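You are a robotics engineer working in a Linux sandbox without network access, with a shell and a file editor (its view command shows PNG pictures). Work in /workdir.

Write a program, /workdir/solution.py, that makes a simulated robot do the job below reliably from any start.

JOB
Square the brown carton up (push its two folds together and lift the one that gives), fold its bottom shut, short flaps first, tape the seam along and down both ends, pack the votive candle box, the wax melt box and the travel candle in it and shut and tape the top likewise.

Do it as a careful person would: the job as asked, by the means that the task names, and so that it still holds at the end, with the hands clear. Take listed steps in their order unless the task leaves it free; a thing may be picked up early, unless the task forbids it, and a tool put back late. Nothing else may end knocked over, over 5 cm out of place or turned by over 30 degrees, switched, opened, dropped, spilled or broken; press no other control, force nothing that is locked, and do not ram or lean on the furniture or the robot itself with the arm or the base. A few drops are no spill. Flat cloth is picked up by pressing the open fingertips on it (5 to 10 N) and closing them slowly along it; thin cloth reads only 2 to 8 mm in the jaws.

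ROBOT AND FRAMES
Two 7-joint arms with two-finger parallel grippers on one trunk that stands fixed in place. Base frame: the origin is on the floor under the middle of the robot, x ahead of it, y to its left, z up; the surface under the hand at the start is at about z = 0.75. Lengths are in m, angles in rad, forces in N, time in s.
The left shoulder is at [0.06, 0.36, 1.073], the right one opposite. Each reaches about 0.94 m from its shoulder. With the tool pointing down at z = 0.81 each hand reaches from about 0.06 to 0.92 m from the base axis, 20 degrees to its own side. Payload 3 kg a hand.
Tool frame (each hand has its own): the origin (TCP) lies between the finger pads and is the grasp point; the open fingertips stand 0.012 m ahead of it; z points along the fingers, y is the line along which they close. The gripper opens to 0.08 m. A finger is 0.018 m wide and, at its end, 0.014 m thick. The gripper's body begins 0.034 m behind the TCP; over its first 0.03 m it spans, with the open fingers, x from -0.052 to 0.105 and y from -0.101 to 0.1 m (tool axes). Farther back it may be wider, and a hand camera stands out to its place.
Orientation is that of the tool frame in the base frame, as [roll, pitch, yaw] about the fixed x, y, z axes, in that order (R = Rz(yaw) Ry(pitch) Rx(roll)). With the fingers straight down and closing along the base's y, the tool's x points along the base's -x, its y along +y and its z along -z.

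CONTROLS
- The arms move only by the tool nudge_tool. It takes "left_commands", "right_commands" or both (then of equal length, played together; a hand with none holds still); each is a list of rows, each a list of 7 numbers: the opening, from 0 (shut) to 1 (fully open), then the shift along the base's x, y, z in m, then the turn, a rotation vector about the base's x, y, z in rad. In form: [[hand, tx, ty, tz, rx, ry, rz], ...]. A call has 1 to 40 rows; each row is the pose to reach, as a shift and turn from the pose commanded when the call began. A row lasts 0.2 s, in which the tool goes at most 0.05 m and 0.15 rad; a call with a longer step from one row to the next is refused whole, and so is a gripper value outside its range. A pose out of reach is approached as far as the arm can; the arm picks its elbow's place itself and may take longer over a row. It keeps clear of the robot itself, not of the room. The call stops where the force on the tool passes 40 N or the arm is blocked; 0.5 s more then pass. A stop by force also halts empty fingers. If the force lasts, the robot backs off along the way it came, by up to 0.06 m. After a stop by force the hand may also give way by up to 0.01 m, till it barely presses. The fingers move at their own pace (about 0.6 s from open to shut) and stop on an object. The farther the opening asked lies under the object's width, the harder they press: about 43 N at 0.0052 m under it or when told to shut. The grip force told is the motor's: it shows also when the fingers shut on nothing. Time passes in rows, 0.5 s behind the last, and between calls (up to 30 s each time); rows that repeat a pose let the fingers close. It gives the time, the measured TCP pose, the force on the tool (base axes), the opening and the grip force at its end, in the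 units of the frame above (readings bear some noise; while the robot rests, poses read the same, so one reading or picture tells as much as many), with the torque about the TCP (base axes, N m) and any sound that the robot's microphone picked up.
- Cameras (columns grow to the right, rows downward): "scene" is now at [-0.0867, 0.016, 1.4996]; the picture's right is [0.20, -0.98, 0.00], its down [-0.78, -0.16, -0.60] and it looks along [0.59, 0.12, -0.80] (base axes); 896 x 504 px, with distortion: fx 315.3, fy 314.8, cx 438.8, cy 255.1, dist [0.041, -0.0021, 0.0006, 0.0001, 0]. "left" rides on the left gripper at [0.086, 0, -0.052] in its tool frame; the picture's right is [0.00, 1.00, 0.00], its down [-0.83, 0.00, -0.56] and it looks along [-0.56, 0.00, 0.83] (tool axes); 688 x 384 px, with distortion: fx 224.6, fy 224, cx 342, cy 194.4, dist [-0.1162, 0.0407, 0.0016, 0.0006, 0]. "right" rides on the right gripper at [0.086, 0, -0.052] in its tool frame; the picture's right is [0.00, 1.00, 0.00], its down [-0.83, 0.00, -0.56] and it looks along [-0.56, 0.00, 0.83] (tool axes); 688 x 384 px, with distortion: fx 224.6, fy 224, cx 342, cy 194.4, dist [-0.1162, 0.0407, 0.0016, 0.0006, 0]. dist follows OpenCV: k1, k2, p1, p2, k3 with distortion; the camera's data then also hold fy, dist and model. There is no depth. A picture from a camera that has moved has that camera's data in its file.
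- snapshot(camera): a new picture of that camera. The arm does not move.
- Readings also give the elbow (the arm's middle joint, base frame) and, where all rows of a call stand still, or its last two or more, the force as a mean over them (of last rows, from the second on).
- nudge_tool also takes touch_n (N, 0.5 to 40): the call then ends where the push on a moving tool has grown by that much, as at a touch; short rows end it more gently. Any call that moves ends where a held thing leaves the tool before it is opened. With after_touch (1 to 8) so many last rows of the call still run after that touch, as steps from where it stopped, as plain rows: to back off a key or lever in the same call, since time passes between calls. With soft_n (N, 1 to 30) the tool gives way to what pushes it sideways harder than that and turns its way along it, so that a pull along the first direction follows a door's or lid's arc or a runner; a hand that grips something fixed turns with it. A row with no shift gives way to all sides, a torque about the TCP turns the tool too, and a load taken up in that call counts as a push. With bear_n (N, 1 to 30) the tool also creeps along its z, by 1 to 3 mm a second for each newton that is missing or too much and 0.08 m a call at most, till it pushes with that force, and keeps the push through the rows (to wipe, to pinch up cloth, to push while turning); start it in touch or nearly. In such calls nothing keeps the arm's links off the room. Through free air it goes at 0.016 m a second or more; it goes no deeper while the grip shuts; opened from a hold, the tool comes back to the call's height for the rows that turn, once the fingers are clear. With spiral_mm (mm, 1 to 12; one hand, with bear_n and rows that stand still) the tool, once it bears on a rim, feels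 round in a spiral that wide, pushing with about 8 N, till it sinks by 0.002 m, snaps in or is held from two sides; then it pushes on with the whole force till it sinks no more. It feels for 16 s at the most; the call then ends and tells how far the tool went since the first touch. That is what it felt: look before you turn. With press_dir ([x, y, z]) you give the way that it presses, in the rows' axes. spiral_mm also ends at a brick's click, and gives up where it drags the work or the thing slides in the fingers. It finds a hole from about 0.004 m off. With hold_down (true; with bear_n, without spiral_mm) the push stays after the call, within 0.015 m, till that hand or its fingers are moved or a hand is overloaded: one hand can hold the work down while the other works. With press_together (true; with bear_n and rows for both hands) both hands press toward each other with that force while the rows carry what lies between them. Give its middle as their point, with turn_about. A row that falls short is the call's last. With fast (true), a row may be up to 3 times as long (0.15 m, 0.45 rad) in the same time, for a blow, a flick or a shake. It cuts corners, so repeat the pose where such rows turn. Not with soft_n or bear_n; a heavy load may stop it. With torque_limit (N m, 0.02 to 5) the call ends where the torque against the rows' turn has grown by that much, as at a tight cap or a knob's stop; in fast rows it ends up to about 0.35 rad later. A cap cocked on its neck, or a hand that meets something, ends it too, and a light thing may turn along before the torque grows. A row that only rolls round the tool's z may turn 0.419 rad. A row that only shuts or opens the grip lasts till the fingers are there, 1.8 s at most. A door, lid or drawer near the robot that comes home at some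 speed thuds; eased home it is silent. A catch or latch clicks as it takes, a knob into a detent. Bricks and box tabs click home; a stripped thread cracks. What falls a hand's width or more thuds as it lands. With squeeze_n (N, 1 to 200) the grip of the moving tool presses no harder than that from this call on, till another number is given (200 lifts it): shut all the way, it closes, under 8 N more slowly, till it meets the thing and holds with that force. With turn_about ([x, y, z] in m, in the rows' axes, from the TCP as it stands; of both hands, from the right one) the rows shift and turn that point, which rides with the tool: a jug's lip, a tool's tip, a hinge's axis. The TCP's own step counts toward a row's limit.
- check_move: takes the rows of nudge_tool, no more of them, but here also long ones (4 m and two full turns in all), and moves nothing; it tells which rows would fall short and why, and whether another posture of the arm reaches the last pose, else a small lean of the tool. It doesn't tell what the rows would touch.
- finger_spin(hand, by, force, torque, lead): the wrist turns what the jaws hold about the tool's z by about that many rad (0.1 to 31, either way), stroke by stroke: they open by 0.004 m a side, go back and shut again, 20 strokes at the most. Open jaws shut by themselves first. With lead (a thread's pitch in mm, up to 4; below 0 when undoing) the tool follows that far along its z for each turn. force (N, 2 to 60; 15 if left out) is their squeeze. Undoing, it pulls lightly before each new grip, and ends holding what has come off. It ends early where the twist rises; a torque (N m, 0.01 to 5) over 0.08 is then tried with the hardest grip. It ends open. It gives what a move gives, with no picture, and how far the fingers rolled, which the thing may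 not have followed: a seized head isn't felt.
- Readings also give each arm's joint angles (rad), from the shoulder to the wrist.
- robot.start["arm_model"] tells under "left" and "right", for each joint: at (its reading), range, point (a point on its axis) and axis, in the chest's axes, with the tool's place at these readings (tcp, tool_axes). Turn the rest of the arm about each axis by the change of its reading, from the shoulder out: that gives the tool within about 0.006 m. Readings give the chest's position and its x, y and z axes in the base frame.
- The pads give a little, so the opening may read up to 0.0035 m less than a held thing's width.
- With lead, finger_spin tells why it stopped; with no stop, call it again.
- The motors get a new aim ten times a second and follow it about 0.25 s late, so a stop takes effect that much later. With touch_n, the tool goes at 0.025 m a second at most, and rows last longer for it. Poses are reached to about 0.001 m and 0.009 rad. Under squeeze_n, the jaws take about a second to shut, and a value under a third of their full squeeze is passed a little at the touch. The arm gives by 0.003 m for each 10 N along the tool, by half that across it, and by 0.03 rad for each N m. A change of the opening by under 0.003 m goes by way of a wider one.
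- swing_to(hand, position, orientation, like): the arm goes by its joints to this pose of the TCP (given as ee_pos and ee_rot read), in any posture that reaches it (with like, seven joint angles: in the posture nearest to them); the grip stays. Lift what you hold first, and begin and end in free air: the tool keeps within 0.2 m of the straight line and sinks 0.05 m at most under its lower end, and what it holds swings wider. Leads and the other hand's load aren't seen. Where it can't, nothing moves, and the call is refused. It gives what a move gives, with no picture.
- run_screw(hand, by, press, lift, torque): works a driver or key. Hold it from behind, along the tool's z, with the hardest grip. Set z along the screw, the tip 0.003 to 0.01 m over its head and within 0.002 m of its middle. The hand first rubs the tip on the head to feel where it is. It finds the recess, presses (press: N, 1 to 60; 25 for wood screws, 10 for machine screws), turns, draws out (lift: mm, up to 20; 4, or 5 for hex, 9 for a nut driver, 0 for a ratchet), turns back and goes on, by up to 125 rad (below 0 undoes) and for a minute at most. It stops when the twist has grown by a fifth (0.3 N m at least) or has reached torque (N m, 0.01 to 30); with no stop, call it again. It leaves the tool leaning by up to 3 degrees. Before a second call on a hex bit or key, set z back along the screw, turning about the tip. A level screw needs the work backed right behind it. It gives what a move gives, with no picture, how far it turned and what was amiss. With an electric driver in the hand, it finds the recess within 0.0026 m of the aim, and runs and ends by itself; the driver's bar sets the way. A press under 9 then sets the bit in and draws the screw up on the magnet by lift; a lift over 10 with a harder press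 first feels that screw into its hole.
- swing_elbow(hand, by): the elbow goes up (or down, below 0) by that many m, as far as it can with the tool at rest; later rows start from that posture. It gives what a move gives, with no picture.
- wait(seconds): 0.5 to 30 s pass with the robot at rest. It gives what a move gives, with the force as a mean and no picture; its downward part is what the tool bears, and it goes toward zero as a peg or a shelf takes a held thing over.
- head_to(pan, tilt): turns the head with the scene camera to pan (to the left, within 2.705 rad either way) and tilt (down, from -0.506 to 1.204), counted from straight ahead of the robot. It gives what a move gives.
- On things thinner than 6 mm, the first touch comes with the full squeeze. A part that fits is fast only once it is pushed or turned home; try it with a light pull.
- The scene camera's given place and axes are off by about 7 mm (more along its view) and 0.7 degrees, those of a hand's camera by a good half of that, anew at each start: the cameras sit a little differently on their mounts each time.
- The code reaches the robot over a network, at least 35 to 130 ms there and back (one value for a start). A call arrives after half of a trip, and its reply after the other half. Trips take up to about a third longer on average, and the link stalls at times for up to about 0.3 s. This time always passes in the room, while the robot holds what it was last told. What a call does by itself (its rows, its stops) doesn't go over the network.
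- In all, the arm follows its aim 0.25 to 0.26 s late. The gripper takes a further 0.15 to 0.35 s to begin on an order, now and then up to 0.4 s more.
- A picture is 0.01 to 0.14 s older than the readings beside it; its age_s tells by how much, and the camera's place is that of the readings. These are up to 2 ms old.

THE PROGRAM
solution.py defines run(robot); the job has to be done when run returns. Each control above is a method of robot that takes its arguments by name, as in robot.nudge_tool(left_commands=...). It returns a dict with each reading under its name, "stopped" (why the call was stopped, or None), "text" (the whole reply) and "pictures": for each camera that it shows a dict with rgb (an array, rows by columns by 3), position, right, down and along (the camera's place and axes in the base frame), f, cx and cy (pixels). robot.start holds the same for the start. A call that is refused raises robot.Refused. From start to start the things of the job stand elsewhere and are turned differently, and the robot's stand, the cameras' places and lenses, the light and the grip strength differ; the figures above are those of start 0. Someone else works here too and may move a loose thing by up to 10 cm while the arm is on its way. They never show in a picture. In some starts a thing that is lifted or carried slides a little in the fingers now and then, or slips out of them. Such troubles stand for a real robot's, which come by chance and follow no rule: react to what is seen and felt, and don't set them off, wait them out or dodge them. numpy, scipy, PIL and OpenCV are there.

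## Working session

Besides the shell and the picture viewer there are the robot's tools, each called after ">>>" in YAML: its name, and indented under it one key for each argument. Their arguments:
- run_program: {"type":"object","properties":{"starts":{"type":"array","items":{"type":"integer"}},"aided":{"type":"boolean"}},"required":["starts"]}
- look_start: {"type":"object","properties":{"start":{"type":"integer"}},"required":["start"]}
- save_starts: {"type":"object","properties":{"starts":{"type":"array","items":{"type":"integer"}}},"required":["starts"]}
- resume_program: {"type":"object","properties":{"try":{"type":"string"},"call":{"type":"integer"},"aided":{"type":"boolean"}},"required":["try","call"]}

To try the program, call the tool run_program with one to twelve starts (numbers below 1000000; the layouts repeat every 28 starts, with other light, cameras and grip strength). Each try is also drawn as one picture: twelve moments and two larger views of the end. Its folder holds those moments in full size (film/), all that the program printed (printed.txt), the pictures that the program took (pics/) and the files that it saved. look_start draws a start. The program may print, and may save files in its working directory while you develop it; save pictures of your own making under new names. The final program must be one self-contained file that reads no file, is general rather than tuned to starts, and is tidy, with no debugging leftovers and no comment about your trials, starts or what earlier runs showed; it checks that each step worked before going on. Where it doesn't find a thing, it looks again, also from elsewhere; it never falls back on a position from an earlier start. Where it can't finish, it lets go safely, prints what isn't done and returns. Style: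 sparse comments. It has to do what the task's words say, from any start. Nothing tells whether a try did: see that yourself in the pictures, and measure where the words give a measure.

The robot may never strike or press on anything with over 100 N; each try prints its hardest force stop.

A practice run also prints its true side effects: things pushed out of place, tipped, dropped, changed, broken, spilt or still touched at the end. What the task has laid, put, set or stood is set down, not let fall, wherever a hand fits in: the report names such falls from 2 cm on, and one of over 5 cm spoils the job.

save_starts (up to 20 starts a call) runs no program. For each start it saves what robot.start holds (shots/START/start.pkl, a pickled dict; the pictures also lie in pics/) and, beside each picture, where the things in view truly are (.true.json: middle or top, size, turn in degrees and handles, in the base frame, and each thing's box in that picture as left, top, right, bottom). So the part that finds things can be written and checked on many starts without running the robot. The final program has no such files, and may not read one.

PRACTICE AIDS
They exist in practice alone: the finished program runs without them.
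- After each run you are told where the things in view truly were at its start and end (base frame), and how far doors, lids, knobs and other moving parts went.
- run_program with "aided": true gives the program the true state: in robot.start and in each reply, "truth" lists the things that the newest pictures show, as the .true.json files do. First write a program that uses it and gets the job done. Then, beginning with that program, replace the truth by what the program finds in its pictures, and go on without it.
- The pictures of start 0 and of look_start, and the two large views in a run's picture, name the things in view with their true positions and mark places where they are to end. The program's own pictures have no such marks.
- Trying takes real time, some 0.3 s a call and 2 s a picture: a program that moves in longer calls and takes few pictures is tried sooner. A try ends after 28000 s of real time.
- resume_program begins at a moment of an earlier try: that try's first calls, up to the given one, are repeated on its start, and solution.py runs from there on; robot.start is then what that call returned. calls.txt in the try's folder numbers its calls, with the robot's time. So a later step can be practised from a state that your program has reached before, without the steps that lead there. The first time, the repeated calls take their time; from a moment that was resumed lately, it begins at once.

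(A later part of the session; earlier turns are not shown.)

```bash
cd /workdir && ls && ls runs | tail -20 && wc -l src/*.py
```

```text
__pycache__
cache.py
col.py
crop.py
dims.py
dry.py
dryall.sh
ed.py
exp
kin.py
last.sh
lay.py
lib0.py
lib1.py
mk.sh
off.py
ovl.py
pics
rs.sh
run.tmp
runs
sheet.py
shots
sim.py
solution.py
src
src_050
start0
stubs.py
t1.py
t2.py
t3.py
t4.py
t5.py
t6.py
t7.py
tv.py
unfold.py
v
vis.py
046_start7
047_start1
047_start25
047_start7
048_start1
049_start1
050_start1
050_start7
050_start8
050_start9
051_start7
052_start9
053_start30
053_start32
053_start33
053_start34
053_start39
053_start42
053_start8
053_start9
   170 src/a_geom.py
   119 src/b_arm.py
   245 src/c_rig.py
   204 src/d_view.py
   162 src/e_things.py
   291 src/f_moves.py
   180 src/g_site.py
   188 src/h_eyes.py
   503 src/j_job.py
   168 src/z_dev.py
  2230 total
```

```bash
cd /workdir && cat src/a_geom.py src/b_arm.py src/c_rig.py
```

```text
from collections import Counter, namedtuple
from contextlib import suppress
from itertools import product

import cv2
import numpy as np
from scipy import ndimage
from scipy.spatial.distance import cdist
from scipy.spatial.transform import Rotation

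DEG = np.pi / 180
EX, EY, EZ = np.eye(3)
SIDES = ('left', 'right')
OUT = {'left': 1, 'right': -1}
OTHER = {'left': 'right', 'right': 'left'}
DOWN = np.diag([-1.0, 1.0, -1.0])
TABLE = 0.75
TIP = 0.012
GIVE = 0.00033

HALF_LONG, HALF_WIDE, TALL, FLAP, CARD, FOLD = 0.1015, 0.072, 0.096, 0.0705, 0.004, 0.17
RIM = {'inverted': 0.167, 'upright': 0.098}
TIPPED = {'tube': 'inverted', 'inverted': 'side', 'side': 'upright'}
GUN_MIDDLE, ROLLER = 0.029, 0.0125

# One way to do a move: the hand, its poses and opening, what tells it from other ways, balls for its load, and clouds to shun.
Way = namedtuple('Way', 'side poses opening style load shun', defaults=(None, (), ()))
# How the carton stands, where, and the angles of its upper flaps (left, right, far, near) in degrees: 0 upright, 90 shut.
Sight = namedtuple('Sight', 'stance frame flaps', defaults=((0, 0, 0, 0),))


class Failed(Exception):
    pass


class Unreachable(Failed):
    pass


def vec(*values):
    return np.array(values, float)


def unit(v):
    return np.asarray(v, float) / np.linalg.norm(v)


def cross(a, b):
    return a[..., [1, 2, 0]] * b[..., [2, 0, 1]] - a[..., [2, 0, 1]] * b[..., [1, 2, 0]]


def turn(axis, angle=1.0):
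    return cv2.Rodrigues(np.asarray(axis, float) * angle)[0]


def rotvec(R):
    sine = (R[..., [2, 0, 1], [1, 2, 0]] - R[..., [1, 2, 0], [2, 0, 1]]) / 2
    size, cosine = np.linalg.norm(sine, axis=-1), (np.trace(R, axis1=-2, axis2=-1) - 1) / 2
    if R.ndim == 2 and cosine < -0.99:
        return Rotation.from_matrix(R).as_rotvec()
    return sine * (np.arctan2(size, cosine) / (size + 1e-12))[..., None]


def wrap(angle, period=2 * np.pi):
    return (angle + period / 2) % period - period / 2


def aim(z, x):
    z = unit(z)
    x = unit(x - z * (z @ x))
    return np.column_stack([x, cross(z, x), z])


def leaning(toward, lean, camera=1):
    """Fingers down, the wrist leant toward a level direction; camera=1 puts the camera on that side."""
    toward = np.asarray(toward, float)
    return aim(-EZ * np.cos(lean) - toward * np.sin(lean), camera * (toward * np.cos(lean) - EZ * np.sin(lean)))


def placed(point, R, local=(0, 0, TIP)):
    """The tool pose that brings a point of the tool frame to a point of the room."""
    return np.asarray(point, float) - R @ np.asarray(local, float), R


def raised(pose, by):
    return (pose[0] + EZ * by,) + tuple(pose[1:])


def between(a, b, share):
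    return a[0] + (b[0] - a[0]) * share, turn(rotvec(b[1] @ a[1].T), share) @ a[1]


def steps(a, b, step, angle):
    far = max(np.linalg.norm(b[0] - a[0]) / step, np.linalg.norm(rotvec(b[1] @ a[1].T)) / angle)
    return max(1, int(np.ceil(far - 1e-6)))


def dense(poses, step=0.04, angle=0.15):
    path = [poses[0][:2]]
    for a, b in zip(poses, poses[1:]):
        n = steps(a, b, step, angle)
        path += [between(a, b, (i + 1) / n) for i in range(n)]
    return path


def both(half):
    return -half, half


def arc(a, b, step=6):
    return np.linspace(a, b, int(abs(b - a) / step) + 2)


class Frame:
    """A place on the table with a heading."""

    def __init__(self, x, y, yaw):
        self.o, self.yaw, self.R = vec(x, y, TABLE), yaw, turn(EZ, yaw)
        self.x, self.y = self.R[:, 0], self.R[:, 1]

    def at(self, x=0.0, y=0.0, z=0.0):
        return self.o + self.R @ vec(x, y, z)

    def local(self, points):
        return (np.asarray(points) - self.o) @ self.R

    def moved(self, x=0.0, y=0.0, yaw=0.0):
        return Frame(*self.at(x, y)[:2], self.yaw + yaw)

    def toward(self, other, share):
        return Frame(*(self.o + (other.o - self.o) * share)[:2], self.yaw + wrap(other.yaw - self.yaw) * share)

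    def facing(self, yaw, period=np.pi):
        return Frame(*self.o[:2], yaw + wrap(self.yaw - yaw, period))

    def off(self, other, lever=0.1):
        return np.linalg.norm(self.o - other.o) + lever * abs(wrap(self.yaw - other.yaw))

    def __repr__(self):  # DEV
        return f'({self.o[0]:.4f}, {self.o[1]:.4f}, {self.yaw / DEG:.1f})'  # DEV


HOME = Frame(0, 0, 0)


class Block:
    """An obstacle: a box in a frame, whose depth may taper toward its top."""

    def __init__(self, frame, x, y, z, taper=0.0):
        self.frame, self.taper = frame, taper
        low, high = np.array([x, y, z], float).T
        self.middle, self.half = (low + high) / 2, (high - low) / 2

    def distance(self, points):
        p = self.frame.local(points.reshape(-1, 3))
        x, y, z = (np.abs(p[:, k] - self.middle[k]) - self.half[k] for k in range(3))
        if self.taper:
            x = (x + self.taper * p[:, 2]) / np.hypot(1, self.taper)
        outside = np.sqrt(np.maximum(x, 0) ** 2 + np.maximum(y, 0) ** 2 + np.maximum(z, 0) ** 2)
        return (outside + np.minimum(np.maximum(np.maximum(x, y), z), 0)).reshape(points.shape[:-1])


class Cloud:
    """An obstacle made of balls."""

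    def __init__(self, at, radius):
        self.at, self.radius = at.reshape(-1, 3), np.broadcast_to(radius, at.shape[:-1]).ravel()

    def distance(self, points):
        return (cdist(points.reshape(-1, 3), self.at) - self.radius).min(1).reshape(points.shape[:-1])


def lattice(xs, ys, zs, radius):
    return [(x, y, z, radius) for x in xs for y in ys for z in zs]


# Balls (x, y, z, radius) that cover the hand, in the tool frame.
HAND = np.array(
    lattice([0], np.linspace(-0.082, 0.082, 7), [-0.056, -0.088], 0.023)
    + lattice([-0.036], [0], [-0.055, -0.07], 0.02)
    + lattice([0.092], [0], [-0.062], 0.026)
    + lattice([0.06], [0], [-0.09], 0.018)
    + lattice([0], [0], [-0.135, -0.18], 0.05))
GUN_BALLS = np.array(
    [(-0.065 + 0.028 * np.cos(a), 0.027 + 0.028 * np.sin(a), 0, 0.029) for a in np.arange(8) * np.pi / 4]
    + lattice([0.107, 0.065], [0], [0], 0.018) + lattice([-0.165, -0.138], [-0.025], [-0.014, 0.014], 0.016))
# Balls that cover the links: link, x, y (inward), z from the shoulder with all joints at zero, radius.
LINKS = np.array([
    (1, 0, 0, 0.1, 0.07), (2, 0, 0, 0.2, 0.07), (2, 0.03, 0, 0.28, 0.07),
    (2, 0.0825, 0.045, 0.316, 0.065), (2, 0.0825, -0.045, 0.316, 0.065),
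    (3, 0.02, 0, 0.37, 0.07), (3, 0, 0, 0.44, 0.065), (4, 0, 0.01, 0.5, 0.062),
    (4, 0, 0.06, 0.56, 0.045), (4, 0, 0.085, 0.63, 0.04), (4, 0, 0.07, 0.7, 0.058),
    (5, 0, 0, 0.7, 0.055), (5, -0.088, 0, 0.665, 0.052), (5, -0.088, 0, 0.71, 0.052)])


def finger_balls(opening):
    half = opening * 0.04
    return np.array(lattice([-0.002, 0.002], both(half + 0.007), [0.005, -0.004], 0.007) + lattice([0], both(half + 0.012), [-0.021], 0.012))


def hand_balls(poses, *extra):
    """The balls of a hand along a path, in the room."""
    balls = np.vstack([HAND, *extra])
    return np.vstack([np.column_stack([p + balls[:, :3] @ R.T, balls[:, 3]]) for p, R in dense(poses)])


def hand_cloud(poses):
    balls = hand_balls(poses)
    return Cloud(balls[:, :3], balls[:, 3])


def clearance(balls, blocks):
    return min([1.0] + [(block.distance(balls[:, :3]) - balls[:, 3]).min() for block in blocks])


class Arm:
    def __init__(self, side, model, chest):
        self.side, self.limits = side, np.array(model['range'], float)
        self.points = np.array(model['point'], float) + chest
        self.axes = np.array([unit(a) for a in model['axis']])
        self.cross = np.array([np.cross(np.eye(3), a) for a in self.axes])
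        self.tcp = np.array(model['tcp'], float) + chest
        self.tool = Rotation.from_matrix(np.array(model['tool_axes']).T).as_matrix()
        self.zero = np.array(model['at'], float)
        R, t = self.links(np.zeros((1, 7)))
        link = LINKS[:, 0].astype(int)
        upright = vec(*self.points[0, :2], chest[2]) + LINKS[:, 1:4] * [1, -OUT[side], 1]
        self.link, self.balls = link, np.einsum('bji,bj->bi', R[0, link], upright - t[0, link])

    def links(self, q):
        d = (q - self.zero)[:, :, None, None]
        r = np.eye(3) + np.sin(d) * self.cross + (1 - np.cos(d)) * (self.cross @ self.cross)
        shift = self.points - np.einsum('njab,jb->nja', r, self.points)
        R, t = r.copy(), shift.copy()
        for j in range(1, 7):
            R[:, j] = R[:, j - 1] @ r[:, j]
            t[:, j] = t[:, j - 1] + np.einsum('nab,nb->na', R[:, j - 1], shift[:, j])
        return R, t

    def forward(self, q):
        R, t = self.links(q)
        p = R[:, 6] @ self.tcp + t[:, 6]
        axes = np.einsum('njab,jb->nja', R, self.axes)
        points = np.einsum('njab,jb->nja', R, self.points) + t
        J = np.concatenate([cross(axes, p[:, None] - points), axes], 2).transpose(0, 2, 1)
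        return p, R[:, 6] @ self.tool, J

    def approach(self, q, pose, damping=1e-5, most=0.4):
        p, R, J = self.forward(q)
        error = np.concatenate([pose[0] - p, rotvec(pose[1] @ R.transpose(0, 2, 1))], 1)
        JJ = J @ J.transpose(0, 2, 1) + damping * np.eye(6)
        dq = np.einsum('nij,ni->nj', J, np.linalg.solve(JJ, error[..., None])[..., 0])
        return q + dq * np.minimum(1, most / (np.abs(dq).max(1, keepdims=True) + 1e-9)), np.abs(error).max(1)

    def postures(self, pose, near):
        """Postures with the elbow up that reach a pose."""
        rng = np.random.default_rng(0)
        low, high = vec(-1.6, -0.9, -1.6, 1.0, -2.4, 0.0, -3.3), vec(1.6, 1.2, 1.6, 2.9, 2.4, 2.6, 1.8)
        q = np.vstack([near + rng.normal(0, 0.35, (40, 7)), rng.uniform(low, high, (120, 7))])
        for k in range(30):
            q, error = self.approach(q, pose, 1e-3 if k < 24 else 1e-6)
            q = np.clip(q, *self.limits.T)
        q = q[(error < 1e-3) & (np.abs(q[:, [0, 2]]) < 2.2).all(1)]
        return q[np.unique(np.round(q / 0.25), axis=0, return_index=True)[1]] if len(q) else q

    def follow(self, q, poses):
        """The joints' least motion along the poses, and how far it falls short of them."""
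        track, short = [], np.zeros(len(q))
        for pose in poses:
            q = self.approach(self.approach(q, pose)[0], pose)[0]
            q, error = self.approach(q, pose)
            short = np.maximum(short, error)
            track.append(q)
        return np.stack(track, 1), short

    def body(self, q, extra=()):
        """Balls of links, hand and load for joint angles of any leading shape."""
        R, t = self.links(q.reshape(-1, 7))
        hand = np.vstack([HAND, *extra])
        at = np.concatenate([np.einsum('nbij,bj->nbi', R[:, self.link], self.balls) + t[:, self.link],
                             np.einsum('nij,bj->nbi', R[:, 6], hand[:, :3] @ self.tool.T + self.tcp) + t[:, 6, None]], 1)
        return at.reshape(*q.shape[:-1], -1, 3), np.concatenate([LINKS[:, 4], hand[:, 3]])

    def ease(self, track):
        """How far a track keeps from the joints' limits and from singular postures."""
        limit = np.minimum(track - self.limits[:, 0], self.limits[:, 1] - track).min((1, 2))
        J = self.forward(track.reshape(-1, 7))[2] * vec(3, 3, 3, 1, 1, 1)[:, None]
        agility = np.linalg.svd(J, compute_uv=False)[:, -1].reshape(track.shape[:2]).min(1)
        return limit, agility


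class Rig:
    """Both arms: keeps the commanded poses, picks postures and keeps clear of the room."""

    def __init__(self, robot):
        self.robot, self.now = robot, dict(robot.start)
        chest = np.array(self.now['chest position'], float)
        self.arm = {s: Arm(s, self.now['arm_model'][s], chest) for s in SIDES}
        self.aimed = {s: self.pose(s) for s in SIDES}
        self.grip = {s: min(1.0, self.width(s) / 0.08) for s in SIDES}
        self.load, self.planned = dict.fromkeys(SIDES, ()), dict.fromkeys(SIDES, ())
        self.room, self.heard = {}, ''

    def pose(self, side):
        return np.array(self.now[side + '_ee_pos']), Rotation.from_euler('xyz', self.now[side + '_ee_rot']).as_matrix()

    def force(self, side):
        return np.array(self.now[side + '_contact_force'])

    def width(self, side):
        return self.now[side + '_grip_width']

    def holds(self, side):
        return self.grip[side] < 0.05 and self.width(side) > 0.012 and 'left the tool' not in str(self.now['stopped'])

    def joints(self, side):
        return np.array(self.now[side + '_joint angles'])

    def shifted(self, side, by):
        return self.aimed[side][0] + by, self.aimed[side][1]

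    def read(self, reply):
        self.now.update(reply)
        self.heard += ' '.join(line for line in reply['text'].split('\n') if line.startswith('heard'))

    def wait(self, seconds=0.5):
        self.read(self.robot.wait(seconds=seconds))

    def move(self, paths, step=0.045, angle=0.14, **options):
        """Plays waypoints (position, rotation[, opening]) of one or both hands together; tells if it was stopped."""
        last, grip, rows = dict(self.aimed), dict(self.grip), {s: [] for s in paths}
        for k in range(max(map(len, paths.values()))):
            goal = {s: path[min(k, len(path) - 1)] for s, path in paths.items()}
            n = max(steps(last[s], goal[s], step, angle) for s in paths)
            for s in paths:
                grip[s] = goal[s][2] if len(goal[s]) > 2 else grip[s]
                rows[s] += [(*between(last[s], goal[s], (i + 1) / n), grip[s]) for i in range(n)]
                last[s] = goal[s][:2]
        audit(self, rows)  # DEV
        for first in range(0, len(next(iter(rows.values()))), 40):
            part = {s: rows[s][first:first + 40] for s in paths}
            commands = {s + '_commands': [[float(g), *map(float, p - self.aimed[s][0]), *map(float, rotvec(R @ self.aimed[s][1].T))]
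                                          for p, R, g in part[s]] for s in paths}
            self.read(self.robot.nudge_tool(**commands, **options))
            stopped = bool(self.now['stopped']) or 'out of reach' in self.now['text']
            for s in paths:
                self.aimed[s], self.grip[s] = part[s][-1][:2], part[s][-1][2]
                stopped |= steps(self.pose(s), self.aimed[s], 0.025, 0.15) > 1
            trace(self, paths, stopped, options)  # DEV
            if stopped:
                self.aimed.update({s: self.pose(s) for s in paths})
                return True
        return False

    def go(self, paths, step=0.045, angle=0.14):
        if self.move(paths, step, angle):
            raise Failed(self.now['stopped'] or 'a hand fell short of its place')

    def set_grip(self, side, opening):
        self.move({side: [(*self.aimed[side], opening)]})

    def bear(self, ways, force, most, give=GIVE, rest=0.0):
        """Moves hands on, each its way, till they press with a force; tells how far each went."""
        gone = dict.fromkeys(ways, 0.0)
        for _ in range(14):
            missing = {s: force + (self.force(s) - rest) @ way for s, way in ways.items()}
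            if max(missing.values()) < 0.2 * force:
                return gone
            if max(gone.values()) >= most:
                break
            by = {s: np.clip(missing[s] * give * (1.5 if missing[s] > 0.8 * force else 1), 0, 0.004) for s in ways}
            self.go({s: [self.shifted(s, ways[s] * by[s])] for s in ways})
            gone = {s: gone[s] + by[s] for s in ways}
        raise Failed('a hand met nothing to press on')

    def standing(self, side):
        return Way(side, [self.aimed[side]], self.grip[side], None, self.load[side])

    def body(self, way, q):
        return self.arm[way.side].body(q, [finger_balls(way.opening), *way.load])

    def gaps(self, way, tracks, ignore=()):
        """The least clearance of the links and of the hand, for each track."""
        at, radius = self.body(way, tracks)
        gap, links, hand = np.full(at.shape[:-1], 1.0), len(LINKS), len(LINKS) + len(HAND)
        gap[..., :hand] = at[..., :hand, 2] - TABLE
        for name, blocks in self.room.items():
            for block in blocks * (name not in ignore):
                gap = np.minimum(gap, block.distance(at))
        gap = (gap - radius).min(1)
        return np.array([gap[:, :links].min(1), gap[:, links:].min(1)])

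    def apart(self, way, tracks):
        """How near the arm comes to the other one, as that stands, on each track."""
        other = OTHER[way.side]
        at, radius = self.body(way, tracks)
        return (Cloud(*self.body(self.standing(other), self.joints(other))).distance(at) - radius).min((-2, -1))

    def rate(self, way, q, ignore=(), slack=(0, 0)):
        """Rates start postures for a way: 1 is ample, under 0 impossible."""
        tracks, short = self.arm[way.side].follow(q, dense(way.poses))
        limit, agility = self.arm[way.side].ease(tracks)
        links, hand = self.gaps(way, tracks, ignore)
        marks = np.array([(limit - 0.06) / 0.25, (agility - 0.05) / 0.15, (links + slack[0]) / 0.04,
                          0.3 + (hand + slack[1]) / 0.015, 2 - short / 0.001, 1.5 - 0.45 * np.abs(tracks[..., 2]).max(1)])
        mark = np.minimum(marks, 1).min(0) + 0.03 * np.minimum(marks[:3], 3).sum(0) * (marks.min(0) > 0)
        spacing = np.ones(len(q))  # DEV
        for cloud in way.shun:
            spacing = (cloud.distance(self.body(way, tracks[:, ::-2])[0][..., :len(LINKS), :]) - LINKS[:, 4]).min((1, 2))
            mark *= np.clip(0.45 + spacing / 0.05, 0.15, 1)
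        self.marks = np.vstack([marks, spacing * 100])  # DEV
        return mark, tracks

    def best(self, way, ignore=()):
        q = self.arm[way.side].postures(way.poses[0], self.joints(way.side))
        if not len(q):
            return np.array([-9.0]), None
        marks, tracks = self.rate(way, q, ignore)
        order = np.argsort(-marks + 0.02 * abs(marks.max()) * np.abs(q - self.joints(way.side)).sum(1))
        self.marks = self.marks[:, order]  # DEV
        return marks[order], tracks[order]

    def choose(self, ways, ignore=('carton',), enough=0.8):
        """The first of the ways that is ample, else the best, with its mark."""
        best = -9.0, ways[0]
        blocks = [block for name, blocks in self.room.items() if name not in ignore for block in blocks]
        for way in ways:
            hopes = 0.4 + clearance(hand_balls(way.poses, finger_balls(way.opening), *way.load), blocks) / 0.015
            if hopes > max(best[0], -0.5):
                mark = self.best(way, ignore)[0][0]
                best = (mark, way) if mark > best[0] + 0.05 else best
            if best[0] > enough:
                break
        return best

    def enter(self, ways, ignore=('carton',), beside=False):
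        """Chooses among the ways and brings the hand to its beginning. The other hand makes room, unless this one is to work beside it."""
        if beside:
            ways = [way._replace(shun=way.shun + self.planned[OTHER[way.side]]) for way in ways]
        way = self.choose(ways, ignore)[1]
        side, (marks, tracks) = way.side, self.best(way, ignore)
        note_mark(self, side, marks)  # DEV
        if marks[0] < 0:
            raise Unreachable(f'the {side} hand cannot reach its place')
        tracks = tracks[marks >= 0.75 * marks[0]][:8]

        def arrives():
            return self.glide(way, ignore, marks[0], beside) or self.swing_over(way, tracks)

        if not ((beside or self.apart(way, tracks[0]) > 0.025) and arrives()):
            if beside or not (self.make_room(OTHER[side], Cloud(*self.body(way, tracks[0, ::3]))) and arrives()):
                raise Unreachable(f'there is no clear way for the {side} arm')
        self.planned[side] = (Cloud(*self.body(way, self.arm[side].follow(self.joints(side)[None], dense(way.poses, 0.06, 0.3))[0])),)
        return way

    def enter_both(self, left, right):
        way = self.choose(right)[1]
        return self.enter([other._replace(shun=other.shun or (hand_cloud(way.poses),)) for other in left]), self.enter([way], beside=True)

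    def make_room(self, side, cloud):
        self.planned[OTHER[side]], self.room['move'] = (cloud,), [cloud]
        way = self.choose([self.standing(side)._replace(poses=[(vec(x, OUT[side] * y, z), leaning(OUT[side] * EY, 10 * DEG))])
                           for y, z in ((0.38, 1.12), (0.5, 1.15), (0.28, 1.2), (0.42, 1.3), (0.62, 1.2)) for x in (0.42, 0.3, 0.55, 0.15)], ())[1]
        del self.room['move']
        return self.enter([way], (), beside=True)

    def leeway(self, way, *postures):
        """By how much links and hand may come nearer to the room than usual, as they do at the ends of a way."""
        return np.maximum(0, 0.012 - self.gaps(way, np.array(postures)[None])[:, 0])

    def glide(self, way, ignore, wanted, beside):
        """Goes to the beginning of a way in straight lines, if that ends in a good posture."""
        side, here, goal, now = way.side, self.aimed[way.side], way.poses[0][:2], self.joints(way.side)
        top = max(here[0][2], goal[0][2])
        for route in [[goal]] + [[raised(here, z - here[0][2]), raised(goal, z - goal[0][2]), goal] for z in top + vec(0, 0.08, 0.16)]:
            transit = way._replace(poses=[here] + route, load=self.load[side], shun=())
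            track = self.arm[side].follow(now[None], dense(transit.poses))[0]
            slack, spacing = self.leeway(transit, now, track[0, -1]), self.apart(transit, track[0, :, None])
            if (self.rate(transit, now[None], slack=slack)[0][0] > 0 and (self.gaps(transit, track)[:, 0] + slack).min() > 0.008
                    and spacing.min() > min(0.02, spacing[0] - 0.003, max(0.0, spacing[-1] - 0.003))):
                mark, onward = self.rate(way, track[:, -1], ignore)
                if mark[0] > 0.85 * min(1, wanted) and (beside or self.apart(way, onward[0]) > 0.02):
                    self.go({side: [(*pose, way.opening) for pose in route]}, *(0.022, 0.08) * bool(self.load[side]))
                    return True
        return False

    def swing_over(self, way, tracks):
        """Goes to the beginning of a way by the joints, straight or through one posture between, from and to free air."""
        side, here, goal, now = way.side, self.aimed[way.side], way.poses[0][:2], self.joints(way.side)
        transit, rng = way._replace(load=self.load[side], shun=()), np.random.default_rng(0)
        slack, (low, high) = self.leeway(transit, now, tracks[0, 0]), self.arm[side].limits.T

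        def lifted(q, pose):
            for by in (0, 0.1, 0.2):
                mark, track = self.rate(transit._replace(poses=[pose, raised(pose, by)]), q[None], slack=slack)
                if not by or (mark[0] > 0 and self.apart(transit, track[0]) > -0.003):
                    yield by, track[0, -1]

        for detours, count in ((0, 8), (60, 3)):
            for first in tracks[:count, 0]:
                for (up, a), (down, b) in sorted(product(lifted(now, here), lifted(first, goal)), key=lambda pair: pair[0][0] + pair[1][0]):
                    vias = (a + b) / 2 + rng.normal(0, 1, (detours + 1, 7)) * np.linspace(0, 0.7, detours + 1)[:, None]
                    vias = np.clip(vias, low + 0.1, high - 0.1)
                    swings = np.concatenate([np.linspace(a, vias, 14), np.linspace(vias, b, 14)]).transpose(1, 0, 2)
                    clear = np.flatnonzero(np.min([*self.gaps(transit, swings), self.apart(transit, swings)], 0) > 0.015)
                    if len(clear):
                        if up or way.opening != self.grip[side]:
                            self.go({side: [(*raised(here, up), way.opening)]})
                        if clear[0]:
                            self.swing(side, vias[clear[0]])
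                        self.swing(side, b, raised(goal, down))
                        self.go({side: [goal]})
                        return True
        return False

    def swing(self, side, like, pose=None, halvings=3):
        """Swings to a posture; in parts, if the tool would stray from the straight line."""
        p, R = self.arm[side].forward(np.linspace(self.joints(side), like, 12))[:2]
        pose = pose or (p[-1], R[-1])
        if not halvings or (np.abs(p - np.linspace(p[0], p[-1], 12)).max() < 0.12 and p[:, 2].min() > min(p[0, 2], p[-1, 2]) - 0.03):
            try:
                self.read(self.robot.swing_to(hand=side, position=pose[0].tolist(), like=like.tolist(),
                                              orientation=Rotation.from_matrix(pose[1]).as_euler('xyz').tolist()))
                self.aimed[side] = self.pose(side)
                note_swing(self, side, like)  # DEV
                if self.now['stopped']:
                    raise Failed('a swing was stopped')
                return
            except self.robot.Refused:
                print('  swing refused', halvings)  # DEV
                if not halvings:
                    raise Unreachable(f'the {side} arm cannot swing to its place')
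        self.swing(side, (self.joints(side) + like) / 2, None, halvings - 1)
        self.swing(side, like, pose, halvings - 1)
```

```bash
cd /workdir && cat src/d_view.py src/e_things.py
```

```text
# Colours as ranges of log(red / green), log(blue / green) and log(green), each counted from the table's.
COLOURS = {
    'table': ((-0.13, 0.17), (-0.17, 0.15), (-9, 9)),
    'card': ((0.28, 0.8), (-0.65, -0.04), (-9, 9)),
    'carton': ((0.26, 1.0), (-1.9, -0.02), (-9, 9)),
    'red': ((1.0, 9), (-0.45, 0.5), (-9, 9)),
    'green': ((-9, -0.17), (-0.8, 0.2), (-9, 9)),
    'purple': ((0.3, 9), (0.5, 9), (-9, 9)),
    'blue': ((-9, 0.1), (0.45, 9), (-9, 9)),
    'white': ((0.12, 0.38), (0.07, 0.34), (-0.35, 9))}
MOUNT_SPREAD = {'scene': [0.007] * 3 + [0.012] * 3, 'left': [0.004] * 3 + [0.007] * 3, 'right': [0.004] * 3 + [0.007] * 3}


class Camera:
    def __init__(self, name):
        self.name, self.mount, self.table = name, np.zeros(6), vec(-0.25, -0.23, 4.7)


class View:
    """A picture without its distortion; the balls are what hides the room in it."""

    def __init__(self, camera, picture, balls=()):
        self.camera, self.position = camera, np.array(picture['position'], float)
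        self.axes = np.column_stack([picture['right'], picture['down'], picture['along']]).astype(float)
        self.focal, self.middle = vec(picture['f'], picture['fy']), vec(picture['cx'], picture['cy'])
        K = np.array([[self.focal[0], 0, self.middle[0]], [0, self.focal[1], self.middle[1]], [0, 0, 1]])
        raw = np.ascontiguousarray(picture['rgb'])
        self.size = raw.shape[1::-1]
        maps = cv2.initUndistortRectifyMap(K, np.array(picture['dist'], float), None, K, self.size, cv2.CV_32FC1)
        self.rgb = cv2.remap(raw, *maps, cv2.INTER_CUBIC).astype(np.float32)
        clear = cv2.erode(cv2.remap(np.ones(raw.shape[:2], np.uint8), *maps, cv2.INTER_NEAREST), np.ones((5, 5)), borderValue=0)
        for centre, radius in balls:
            at, depth = self.project(centre)
            if depth > radius + 0.02 and np.abs(at).max() < 5000:
                slant = np.linalg.norm(centre - self.position) / depth
                cv2.circle(clear, tuple(map(int, at)), int(self.focal[0] * radius / depth * slant), 0, -1)
        self.clear = clear > 0
        log = np.log(cv2.GaussianBlur(self.rgb, (0, 0), 0.8) + 6)
        tone = np.dstack([log[..., 0] - log[..., 1], log[..., 2] - log[..., 1], log[..., 1]])
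        like = (np.abs(tone - camera.table)[..., :2] < 0.16).all(-1) & self.clear
        if like.sum() > 8000:
            camera.table = np.median(tone[like], 0)
        self.tone, self.masks = tone - camera.table, {}

    def mask(self, colour):
        if colour not in self.masks:
            if colour.startswith('not '):
                self.masks[colour] = ~self.mask(colour[4:]) & self.clear
            else:
                low, high = np.array(COLOURS[colour]).T
                self.masks[colour] = ((self.tone > low) & (self.tone < high)).all(-1) & self.clear
        return self.masks[colour]

    def project(self, points, mount=None):
        mount = self.camera.mount if mount is None else mount
        p = ((points - self.position) @ self.axes - mount[:3]) @ turn(mount[3:])
        return p[..., :2] / np.maximum(p[..., 2:], 1e-3) * self.focal + self.middle, p[..., 2]

    def pick(self, image, pixels):
        at = np.rint(np.clip(pixels, 0, np.subtract(self.size, 1))).astype(int)
        return image[at[..., 1], at[..., 0]]

    def shows(self, colour, points):
        """1 where a point shows the colour, -1 where it shows another, 0 where it is not in view."""
        return self.pick(2 * self.mask(colour).astype(np.int8) - self.clear, self.project(points)[0])

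    def cover(self, parts, margin=0.0):
        """The pixels that convex parts fill, but for a margin in metres."""
        cover, nearest = np.zeros(self.size[::-1], np.uint8), 9.0
        for part in parts:
            at, depth = self.project(part)
            if depth.min() > 0.015:
                cv2.fillConvexPoly(cover, cv2.convexHull(np.rint(at).astype(np.int32)), 1)
                nearest = min(nearest, depth.mean())
        return cv2.erode(cover, np.ones((2 * int(self.focal[0] * margin / nearest + 0.99) + 1,) * 2))

    def outline(self, parts):
        """Points on the outline of convex parts: two corner numbers and a share each, and their outward normals."""
        cover, found, first = np.zeros(self.size[::-1], np.uint8), [], 0
        for part in parts:
            at, depth = self.project(part)
            if depth.min() > 0.015:
                hull = cv2.convexHull(at.astype(np.float32), returnPoints=False).ravel()
                cv2.fillConvexPoly(cover, np.rint(at[hull] * 16).astype(np.int32), 1, shift=4)
                for i, j in zip(hull, np.roll(hull, -1)):
                    along = at[j] - at[i]
                    length = np.linalg.norm(along)
                    n = min(150, int(length / 4 + 0.75))
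                    found += [(first + i, first + j, (k + 0.5) / n, along[1] / length, -along[0] / length) for k in range(n)]
            first += len(part)
        found = np.reshape(found, (-1, 5))
        at = self.project(on_edges(np.vstack(parts), found))[0]
        free = (self.pick(cover, at + 2 * found[:, 3:]) == 0) & (self.pick(cover, at + 4 * found[:, 3:]) == 0)
        keep = free & self.pick(self.clear, at)
        return found[keep], at[keep]

    def edges(self, parts, inside, outside, reach):
        """For points of the outline, the nearest place where the one colour gives way to the other."""
        found, at = self.outline(parts)
        if not len(found):
            return found, at, 0
        normal, offsets = found[:, None, 3:], np.arange(-reach - 4, reach + 5)
        line = at[:, None] + normal * offsets[:, None]
        a, b = self.pick(self.mask(inside), line) * 1.0, self.pick(self.mask(outside), line) * 1.0
        step = sum(a[:, 4 - k:len(offsets) - 4 - k] + b[:, 4 + k:len(offsets) - 4 + k] for k in (1, 2, 3, 4))
        best = np.argmax(step - np.abs(offsets[4:-4]) * 0.8 / reach, 1)
        line = (at + normal[:, 0] * (best - reach)[:, None])[:, None] + normal * np.arange(-3.5, 3.6, 0.5)[:, None]
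        colour = cv2.remap(self.rgb, line.astype(np.float32), None, cv2.INTER_LINEAR)
        near, far = colour[:, :3].mean(1), colour[:, -3:].mean(1)
        mix = np.einsum('nki,ni->nk', colour - far[:, None], near - far) / (((near - far) ** 2).sum(1, keepdims=True) + 1)
        edge = line[:, 0] + normal[:, 0] * (0.5 * np.clip(mix, 0, 1).sum(1) - 0.25)[:, None]
        keep = step[np.arange(len(best)), best] >= 6
        return found[keep], edge[keep], len(found)


def on_edges(corners, found):
    a, b = corners[found[:, 0].astype(int)], corners[found[:, 1].astype(int)]
    return a + (b - a) * found[:, 2:3]


class Model:
    """A thing's looks: convex parts that depend on some values, set down at x, y and yaw."""

    def __init__(self, parts, inside, outside=None, values=(), spread=()):
        self.parts, self.inside, self.outside = parts, inside, outside or 'not ' + inside
        self.values, self.spread, self.play = np.array(values, float), np.array(spread, float), (0.03, 0.03, 0.3)

    def placed(self, state):
        frame = Frame(*state[:3])
        return [frame.o + part @ frame.R.T for part in self.parts(*state[3:])]

    def sample(self, count=60):
        rng, parts = np.random.default_rng(1), self.parts(*self.values)
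        sizes = np.array([np.sort(np.ptp(part, axis=0))[1:].prod() for part in parts])
        return np.vstack([rng.dirichlet(np.full(len(part), 1.2 / len(part)), int(np.ceil(count * size / sizes.sum()))) @ part
                          for part, size in zip(parts, sizes)])


class Fit:
    """The states of some models that best explain their outlines; cameras that are named are set right as well."""

    def __init__(self, views, models, frames, cameras=(), reaches=(14, 7, 4)):
        start = np.concatenate([[*f.o[:2], f.yaw, *m.values] for m, f in zip(models, frames)] + [np.zeros(6)] * len(cameras))
        spread = np.concatenate([[*m.play, *m.spread] for m in models] + [MOUNT_SPREAD[c.name] for c in cameras])
        cuts = np.cumsum([3 + len(m.values) for m in models] + [6] * len(cameras))[:-1]

        def misses(x, pairs):
            blocks = np.split(start + x * spread, cuts)
            corners = [np.vstack(m.placed(state)) for m, state in zip(models, blocks)]
            mounts = dict(zip(cameras, blocks[len(models):]))
            return np.concatenate([((view.project(on_edges(corners[k], found), mounts.get(view.camera))[0] - edge) * found[:, 3:]).sum(1)
                                   for view, k, found, edge, _ in pairs])

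        x = np.zeros(len(start))
        x[len(x) - 6 * len(cameras):] = np.ravel([c.mount / MOUNT_SPREAD[c.name] for c in cameras])
        for reach in reaches:
            states = np.split(start + x * spread, cuts)
            pairs = [(view, k, *view.edges(m.placed(states[k]), m.inside, m.outside, reach)) for view in views for k, m in enumerate(models)]
            for scale in (reach / 2, reach / 3, reach / 5, reach / 5):
                miss = misses(x, pairs)
                J = np.column_stack([(misses(x + 1e-3 * e, pairs) - miss) / 1e-3 for e in np.eye(len(x))])
                weight = 0.25 / (1 + (miss / scale) ** 2) ** 2
                H = J.T @ (J * weight[:, None]) + np.eye(len(x))
                x = x - np.linalg.solve(H, J.T @ (weight * miss) + x)
            states = np.split(start + x * spread, cuts)
            for camera, mount in zip(cameras, states[len(models):]):
                camera.mount = mount
        self.states = states[:len(models)]
        self.frame, self.values = Frame(*states[0][:3]), states[0][3:]
        self.doubt = (np.sqrt(np.diag(np.linalg.inv(H))) * spread)[:3]
        self.count = int((np.abs(misses(x, pairs)) < 1.5).sum())
        self.agree = self.count / max(1, sum(len(pair[2]) for pair in pairs))
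        self.found = self.count / max(1, sum(pair[4] for pair in pairs))
        self.pairs = pairs  # DEV


def vacant(views, parts, margin):
    """The share of where the parts should be that shows the bare table."""
    covers = [(view.cover(parts, margin) > 0) & view.clear for view in views]
    return max([0.0] + [view.mask('table')[cover].sum() / (cover.sum() + 60) for view, cover in zip(views, covers)])


def search(views, clues, places, yaws):
    """Tries points (colour, points, weight) at each place and yaw; gives the marks by yaw and place."""
    marks = np.zeros((len(yaws), len(places)))
    for k, yaw in enumerate(yaws):
        for colour, points, weight in clues:
            at = places[:, None] + points @ turn(EZ, yaw).T
            seen = np.array([view.shows(colour, at) for view in views])
            marks[k] += weight * ((seen > 0).sum(0) / np.maximum(np.abs(seen).sum(0), 1)).mean(1)
    return marks


def best_place(views, clues, places, yaws):
    marks = search(views, clues, places, yaws)
    k, i = np.unravel_index(np.argmax(marks), marks.shape)
    return Frame(*places[i, :2], yaws[k]), marks[k, i]


def grid(frame, xs, ys, step):
    x, y = np.meshgrid(np.arange(xs[0], xs[1] + 1e-6, step), np.arange(ys[0], ys[1] + 1e-6, step))
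    return frame.o + np.column_stack([x.ravel(), y.ravel()]) @ frame.R[:, :2].T


def box(xs, ys, zs):
    return np.array([(x, y, z) for x in xs for y in ys for z in zs], float)


def drum(x, y, radius, zs):
    return np.array([(x + radius * np.cos(a), y + radius * np.sin(a), z) for a in np.arange(20) * np.pi / 10 for z in zs])


def flat_parts():
    """The flat carton's walls and flaps; the fold that stays is at +y, the bottom flaps are at -x."""
    def panel(half, *ends):
        return np.vstack([box(both(half), (y,), (z - CARD / 2, z + CARD / 2)) for y, z in ends])
    return [part for long, short, end in ((0.048, 0.048, FOLD), (0.1183, 0.1145, FOLD - 0.003)) for part in (
        panel(long, (end, 0.002), (-0.03, 0.002)), panel(short, (-0.03, 0.002), (-end, 0.002)),
        panel(short, (end, 0.006), (0.03, 0.0105)), panel(long, (0.03, 0.0105), (-end, 0.0105)))]


def gun_parts(rear=-0.1225):
    """The red handle and hub of the tape gun lying on its side, from the place where it is held."""
    section = [(y * (0.0065 + 0.0045 * np.cos(a)), GUN_MIDDLE + z * (0.0103 + 0.0045 * np.sin(a)))
               for y in (-1, 1) for z in (-1, 1) for a in (0, np.pi / 4, np.pi / 2)]
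    return [np.array([(x, y, z) for x in (rear, 0.0047) for y, z in section]), drum(0.0646, 0.0266, 0.0383, (0.053,))]


# How the carton may stand: the turn from upright, and whether the lower flaps are shut.
STANCES = {'tube': (turn(EY, -np.pi / 2) @ turn(EZ, np.pi / 2), False), 'inverted': (np.eye(3), False),
           'side': (turn(EY, np.pi / 2), True), 'upright': (np.eye(3), True)}


def carton_parts(stance, shear, *angles):
    """The squared carton: its walls and its upper flaps (left, right, far, near), then the lower ones."""
    R, shut = STANCES[stance]
    parts = [box(both(HALF_LONG + CARD / 2), both(HALF_WIDE + CARD / 2), (-TALL / 2 - shut * CARD / 2, TALL / 2 - CARD / 2))]
    hinges = [(EY, HALF_WIDE, 0.099, TALL / 2), (-EY, HALF_WIDE, 0.099, TALL / 2),
              (EX, HALF_LONG, 0.067, TALL / 2 - CARD), (-EX, HALF_LONG, 0.067, TALL / 2 - CARD)]
    for k, angle in enumerate(angles):
        (out, half, width, height), up = hinges[k % 4], EZ if k < 4 else -EZ
        axes = [up * np.cos(angle) - out * np.sin(angle), np.cross(up, out), up * np.sin(angle) + out * np.cos(angle)]
        parts.append(out * half + up * height + box((0, FLAP), both(width), both(CARD / 2)) @ axes)
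    parts = [(part + np.outer(part[:, 1], EX * np.tan(shear))) @ R.T for part in parts]
    lift = {'tube': HALF_WIDE + CARD / 2, 'side': HALF_LONG + CARD / 2}.get(stance, RIM.get(stance, 0) - TALL / 2)
    return [part + EZ * lift for part in parts]


def carton_model(stance, flaps):
    if stance == 'flat':
        return FLAT
    lower = [] if STANCES[stance][1] else [0] * 4
    values, spread = [0, *flaps] + lower, [3, 8, 8, 8, 8] + [2] * len(lower)
    return Model(lambda *v: carton_parts(stance, *v), 'carton', 'table', np.multiply(values, DEG), np.multiply(spread, DEG))


FLAT = Model(flat_parts, 'card', 'table')
GUN = Model(gun_parts, 'red')
GOODS = {'votive candle box': ('green', (0.09, 0.046, 0.04)), 'wax melt box': ('purple', (0.085, 0.05, 0.028)),
         'travel candle': ('blue', (0.056, 0.056, 0.04))}


def held_gun_model(tool, pivot):
    """The gun's handle before the hand's camera: where the hand is on it (x, y, z) and how it is turned there (y, z)."""
    def parts(x, y, z, pitch, yaw):
        R = tool[1] @ DOWN @ turn(vec(0, -pitch, -yaw))
        return [tool[0] - HOME.o + (gun_parts(-0.075)[0] - vec(x, y, GUN_MIDDLE + z)) @ R.T]
    model = Model(parts, 'red', None, (0, 0, 0, pivot, 0), (0.006, 0.003, 0.003, 0.15, 0.02))
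    model.play = (1e-6,) * 3
    return model


def goods_model(name):
    colour, (long, wide, tall) = GOODS[name]
    return Model(lambda: [drum(0, 0, wide / 2, (0, tall)) if long == wide else box(both(long / 2), both(wide / 2), (0, tall))], colour)


def find_table(views):
    """The table's front left corner, with x along its depth."""
    cells = grid(Frame(0, 0, 0), (0.1, 1.4), (-0.9, 1.0), 0.005)
    seen = np.array([view.shows('table', cells) for view in views])
    green = ((seen > 0).sum(0) > 0.4 * np.abs(seen).sum(0)).reshape(-1, len(np.unique(cells[:, 0])))
    green = cells[ndimage.binary_opening(green, iterations=3).ravel()]
    if len(green) < 3000:
        raise Failed('the table is not in view')

    def sharpness(yaw):
        depth = green @ turn(EZ, yaw)[:, 0]
        return np.maximum(0, 0.03 - np.abs(depth - np.percentile(depth, 0.1))).sum()

    yaw = max(np.arange(-65, 65, 0.5) * DEG, key=sharpness)
    local = green @ turn(EZ, yaw)
    return Frame(*(turn(EZ, yaw) @ vec(np.percentile(local[:, 0], 0.3) - 0.002, np.percentile(local[:, 1], 99.9) + 0.005, 0))[:2], yaw)


def find_leaflets(views, table):
    """The standing leaflets, by the middle of their front foot."""
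    ys = np.linspace(-0.2, 0.2, 14)
    face = np.array([(0.364 * z, y, z) for y in ys for z in (0.006, 0.012)] + [(0.364 * z, y, z) for y in both(0.203) for z in (0.03, 0.06, 0.09)])
    around = np.array([(-0.01, y, 0) for y in ys] + [(x, y, 0) for y in both(0.222) for x in (-0.005, 0.005, 0.015)])
    clues, found = [('white', face, 1), ('white', around, -1)], []
    places, yaws = grid(table, (0.2, 0.66), (-1.5, -0.15), 0.01), table.yaw + np.arange(-16, 17, 2) * DEG
    marks = search(views, clues, places, yaws)
    while marks.max() > 0.33 and len(found) < 3:
        k, i = np.unravel_index(np.argmax(marks), marks.shape)
        rough = Frame(*places[i, :2], yaws[k])
        found.append(best_place(views, clues, grid(rough, both(0.012), both(0.03), 0.003), rough.yaw + np.arange(-3, 4) * DEG)[0])
        found[-1].mark = marks.max()  # DEV
        marks[:, np.abs(rough.local(places)[:, 1]) < 0.4] = 0
    return found


def find_flat(views, places):
    ring = np.array([(x, y, 0) for x in both(0.13) for y in np.linspace(-0.16, 0.16, 8)] + [(x, y, 0) for y in both(0.182) for x in np.linspace(-0.11, 0.11, 6)])
    inner = np.array([(x, y, 0.01) for x in np.linspace(-0.105, 0.105, 6) for y in np.linspace(-0.157, 0.157, 8)])
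    return best_place(views, [('card', inner, 1), ('card', ring, -0.5)], places, np.arange(-90, 90, 6) * DEG)


def slot_side(views, frame):
    """Positive if the dark slots between the flaps lie toward the frame's +y."""
    def darkest(view, y):
        points = np.array([[frame.at(x, y + dy, 0.011) for x in (-0.1, -0.085, -0.07, 0.07, 0.085, 0.1)] for dy in np.linspace(-0.012, 0.012, 17)])
        at = view.project(points)[0]
        light = view.pick(view.tone[..., 2], at)
        return ((np.median(light, 0) - light.min(0)) * view.pick(view.clear, at).all(0)).mean()
    return sum(darkest(view, 0.03) - darkest(view, -0.03) for view in views)


def find(views, model, places, yaws):
    return best_place(views, [(model.inside, model.sample(), 1)], places, yaws)


def find_clutter(views, table, known):
    """Blocks over the parts of the table that something covers which is none of the known parts."""
    step, xs, ys = 0.01, (0.02, 0.68), (-1.5, -0.03)
    cells = grid(table, xs, ys, step)
    free, covered = np.zeros(len(cells), bool), np.zeros(len(cells), bool)
    for view in views:
        seen, explained = view.shows('table', cells), view.cover(known)
        free |= seen > 0
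        covered |= (seen < 0) & (view.pick(cv2.dilate(explained, np.ones((11, 11))), view.project(cells)[0]) == 0)
    taken = (covered & ~free).reshape(-1, int(round((xs[1] - xs[0]) / step)) + 1)
    labels = ndimage.label(ndimage.binary_opening(taken, np.ones((4, 4))))[0]
    return [Block(table, xs[0] + step * vec(cols.start - 1, cols.stop), ys[0] + step * vec(rows.start - 1, rows.stop), (0, 0.12))
            for rows, cols in ndimage.find_objects(labels)]


def blocks_of(name, frame):
    if name in GOODS:
        long, wide, tall = GOODS[name][1]
        return [Block(frame, both(long / 2), both(wide / 2), (0, tall))]
    if name == 'tape gun':
        return [Block(frame, (-0.127, 0.023), (-0.012, 0.03), (0, 0.045)), Block(frame, (0.011, 0.119), (-0.027, 0.081), (0, 0.056)),
                Block(frame, (0.013, 0.181), (-0.045, 0), (0, 0.058))]
    if name == 'leaflet':
        return [Block(frame, (0, 0.193), both(0.21), (0, 0.265), 0.364)]
    return [Block(frame, (-1, 1), (-0.005, 1), (-1, 2)), Block(frame, (-1, 1), (-0.082, 1), (0.205, 0.27)), Block(frame, (0.7, 2), (-3, 1), (-1, 2))]


def corners_of(block):
    low, high = block.middle - block.half, block.middle + block.half
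    corners = box(*zip(low, high))
    corners[:, 0] -= np.sign(corners[:, 0] - block.middle[0]) * block.taper * corners[:, 2]
    return block.frame.o + corners @ block.frame.R.T
```

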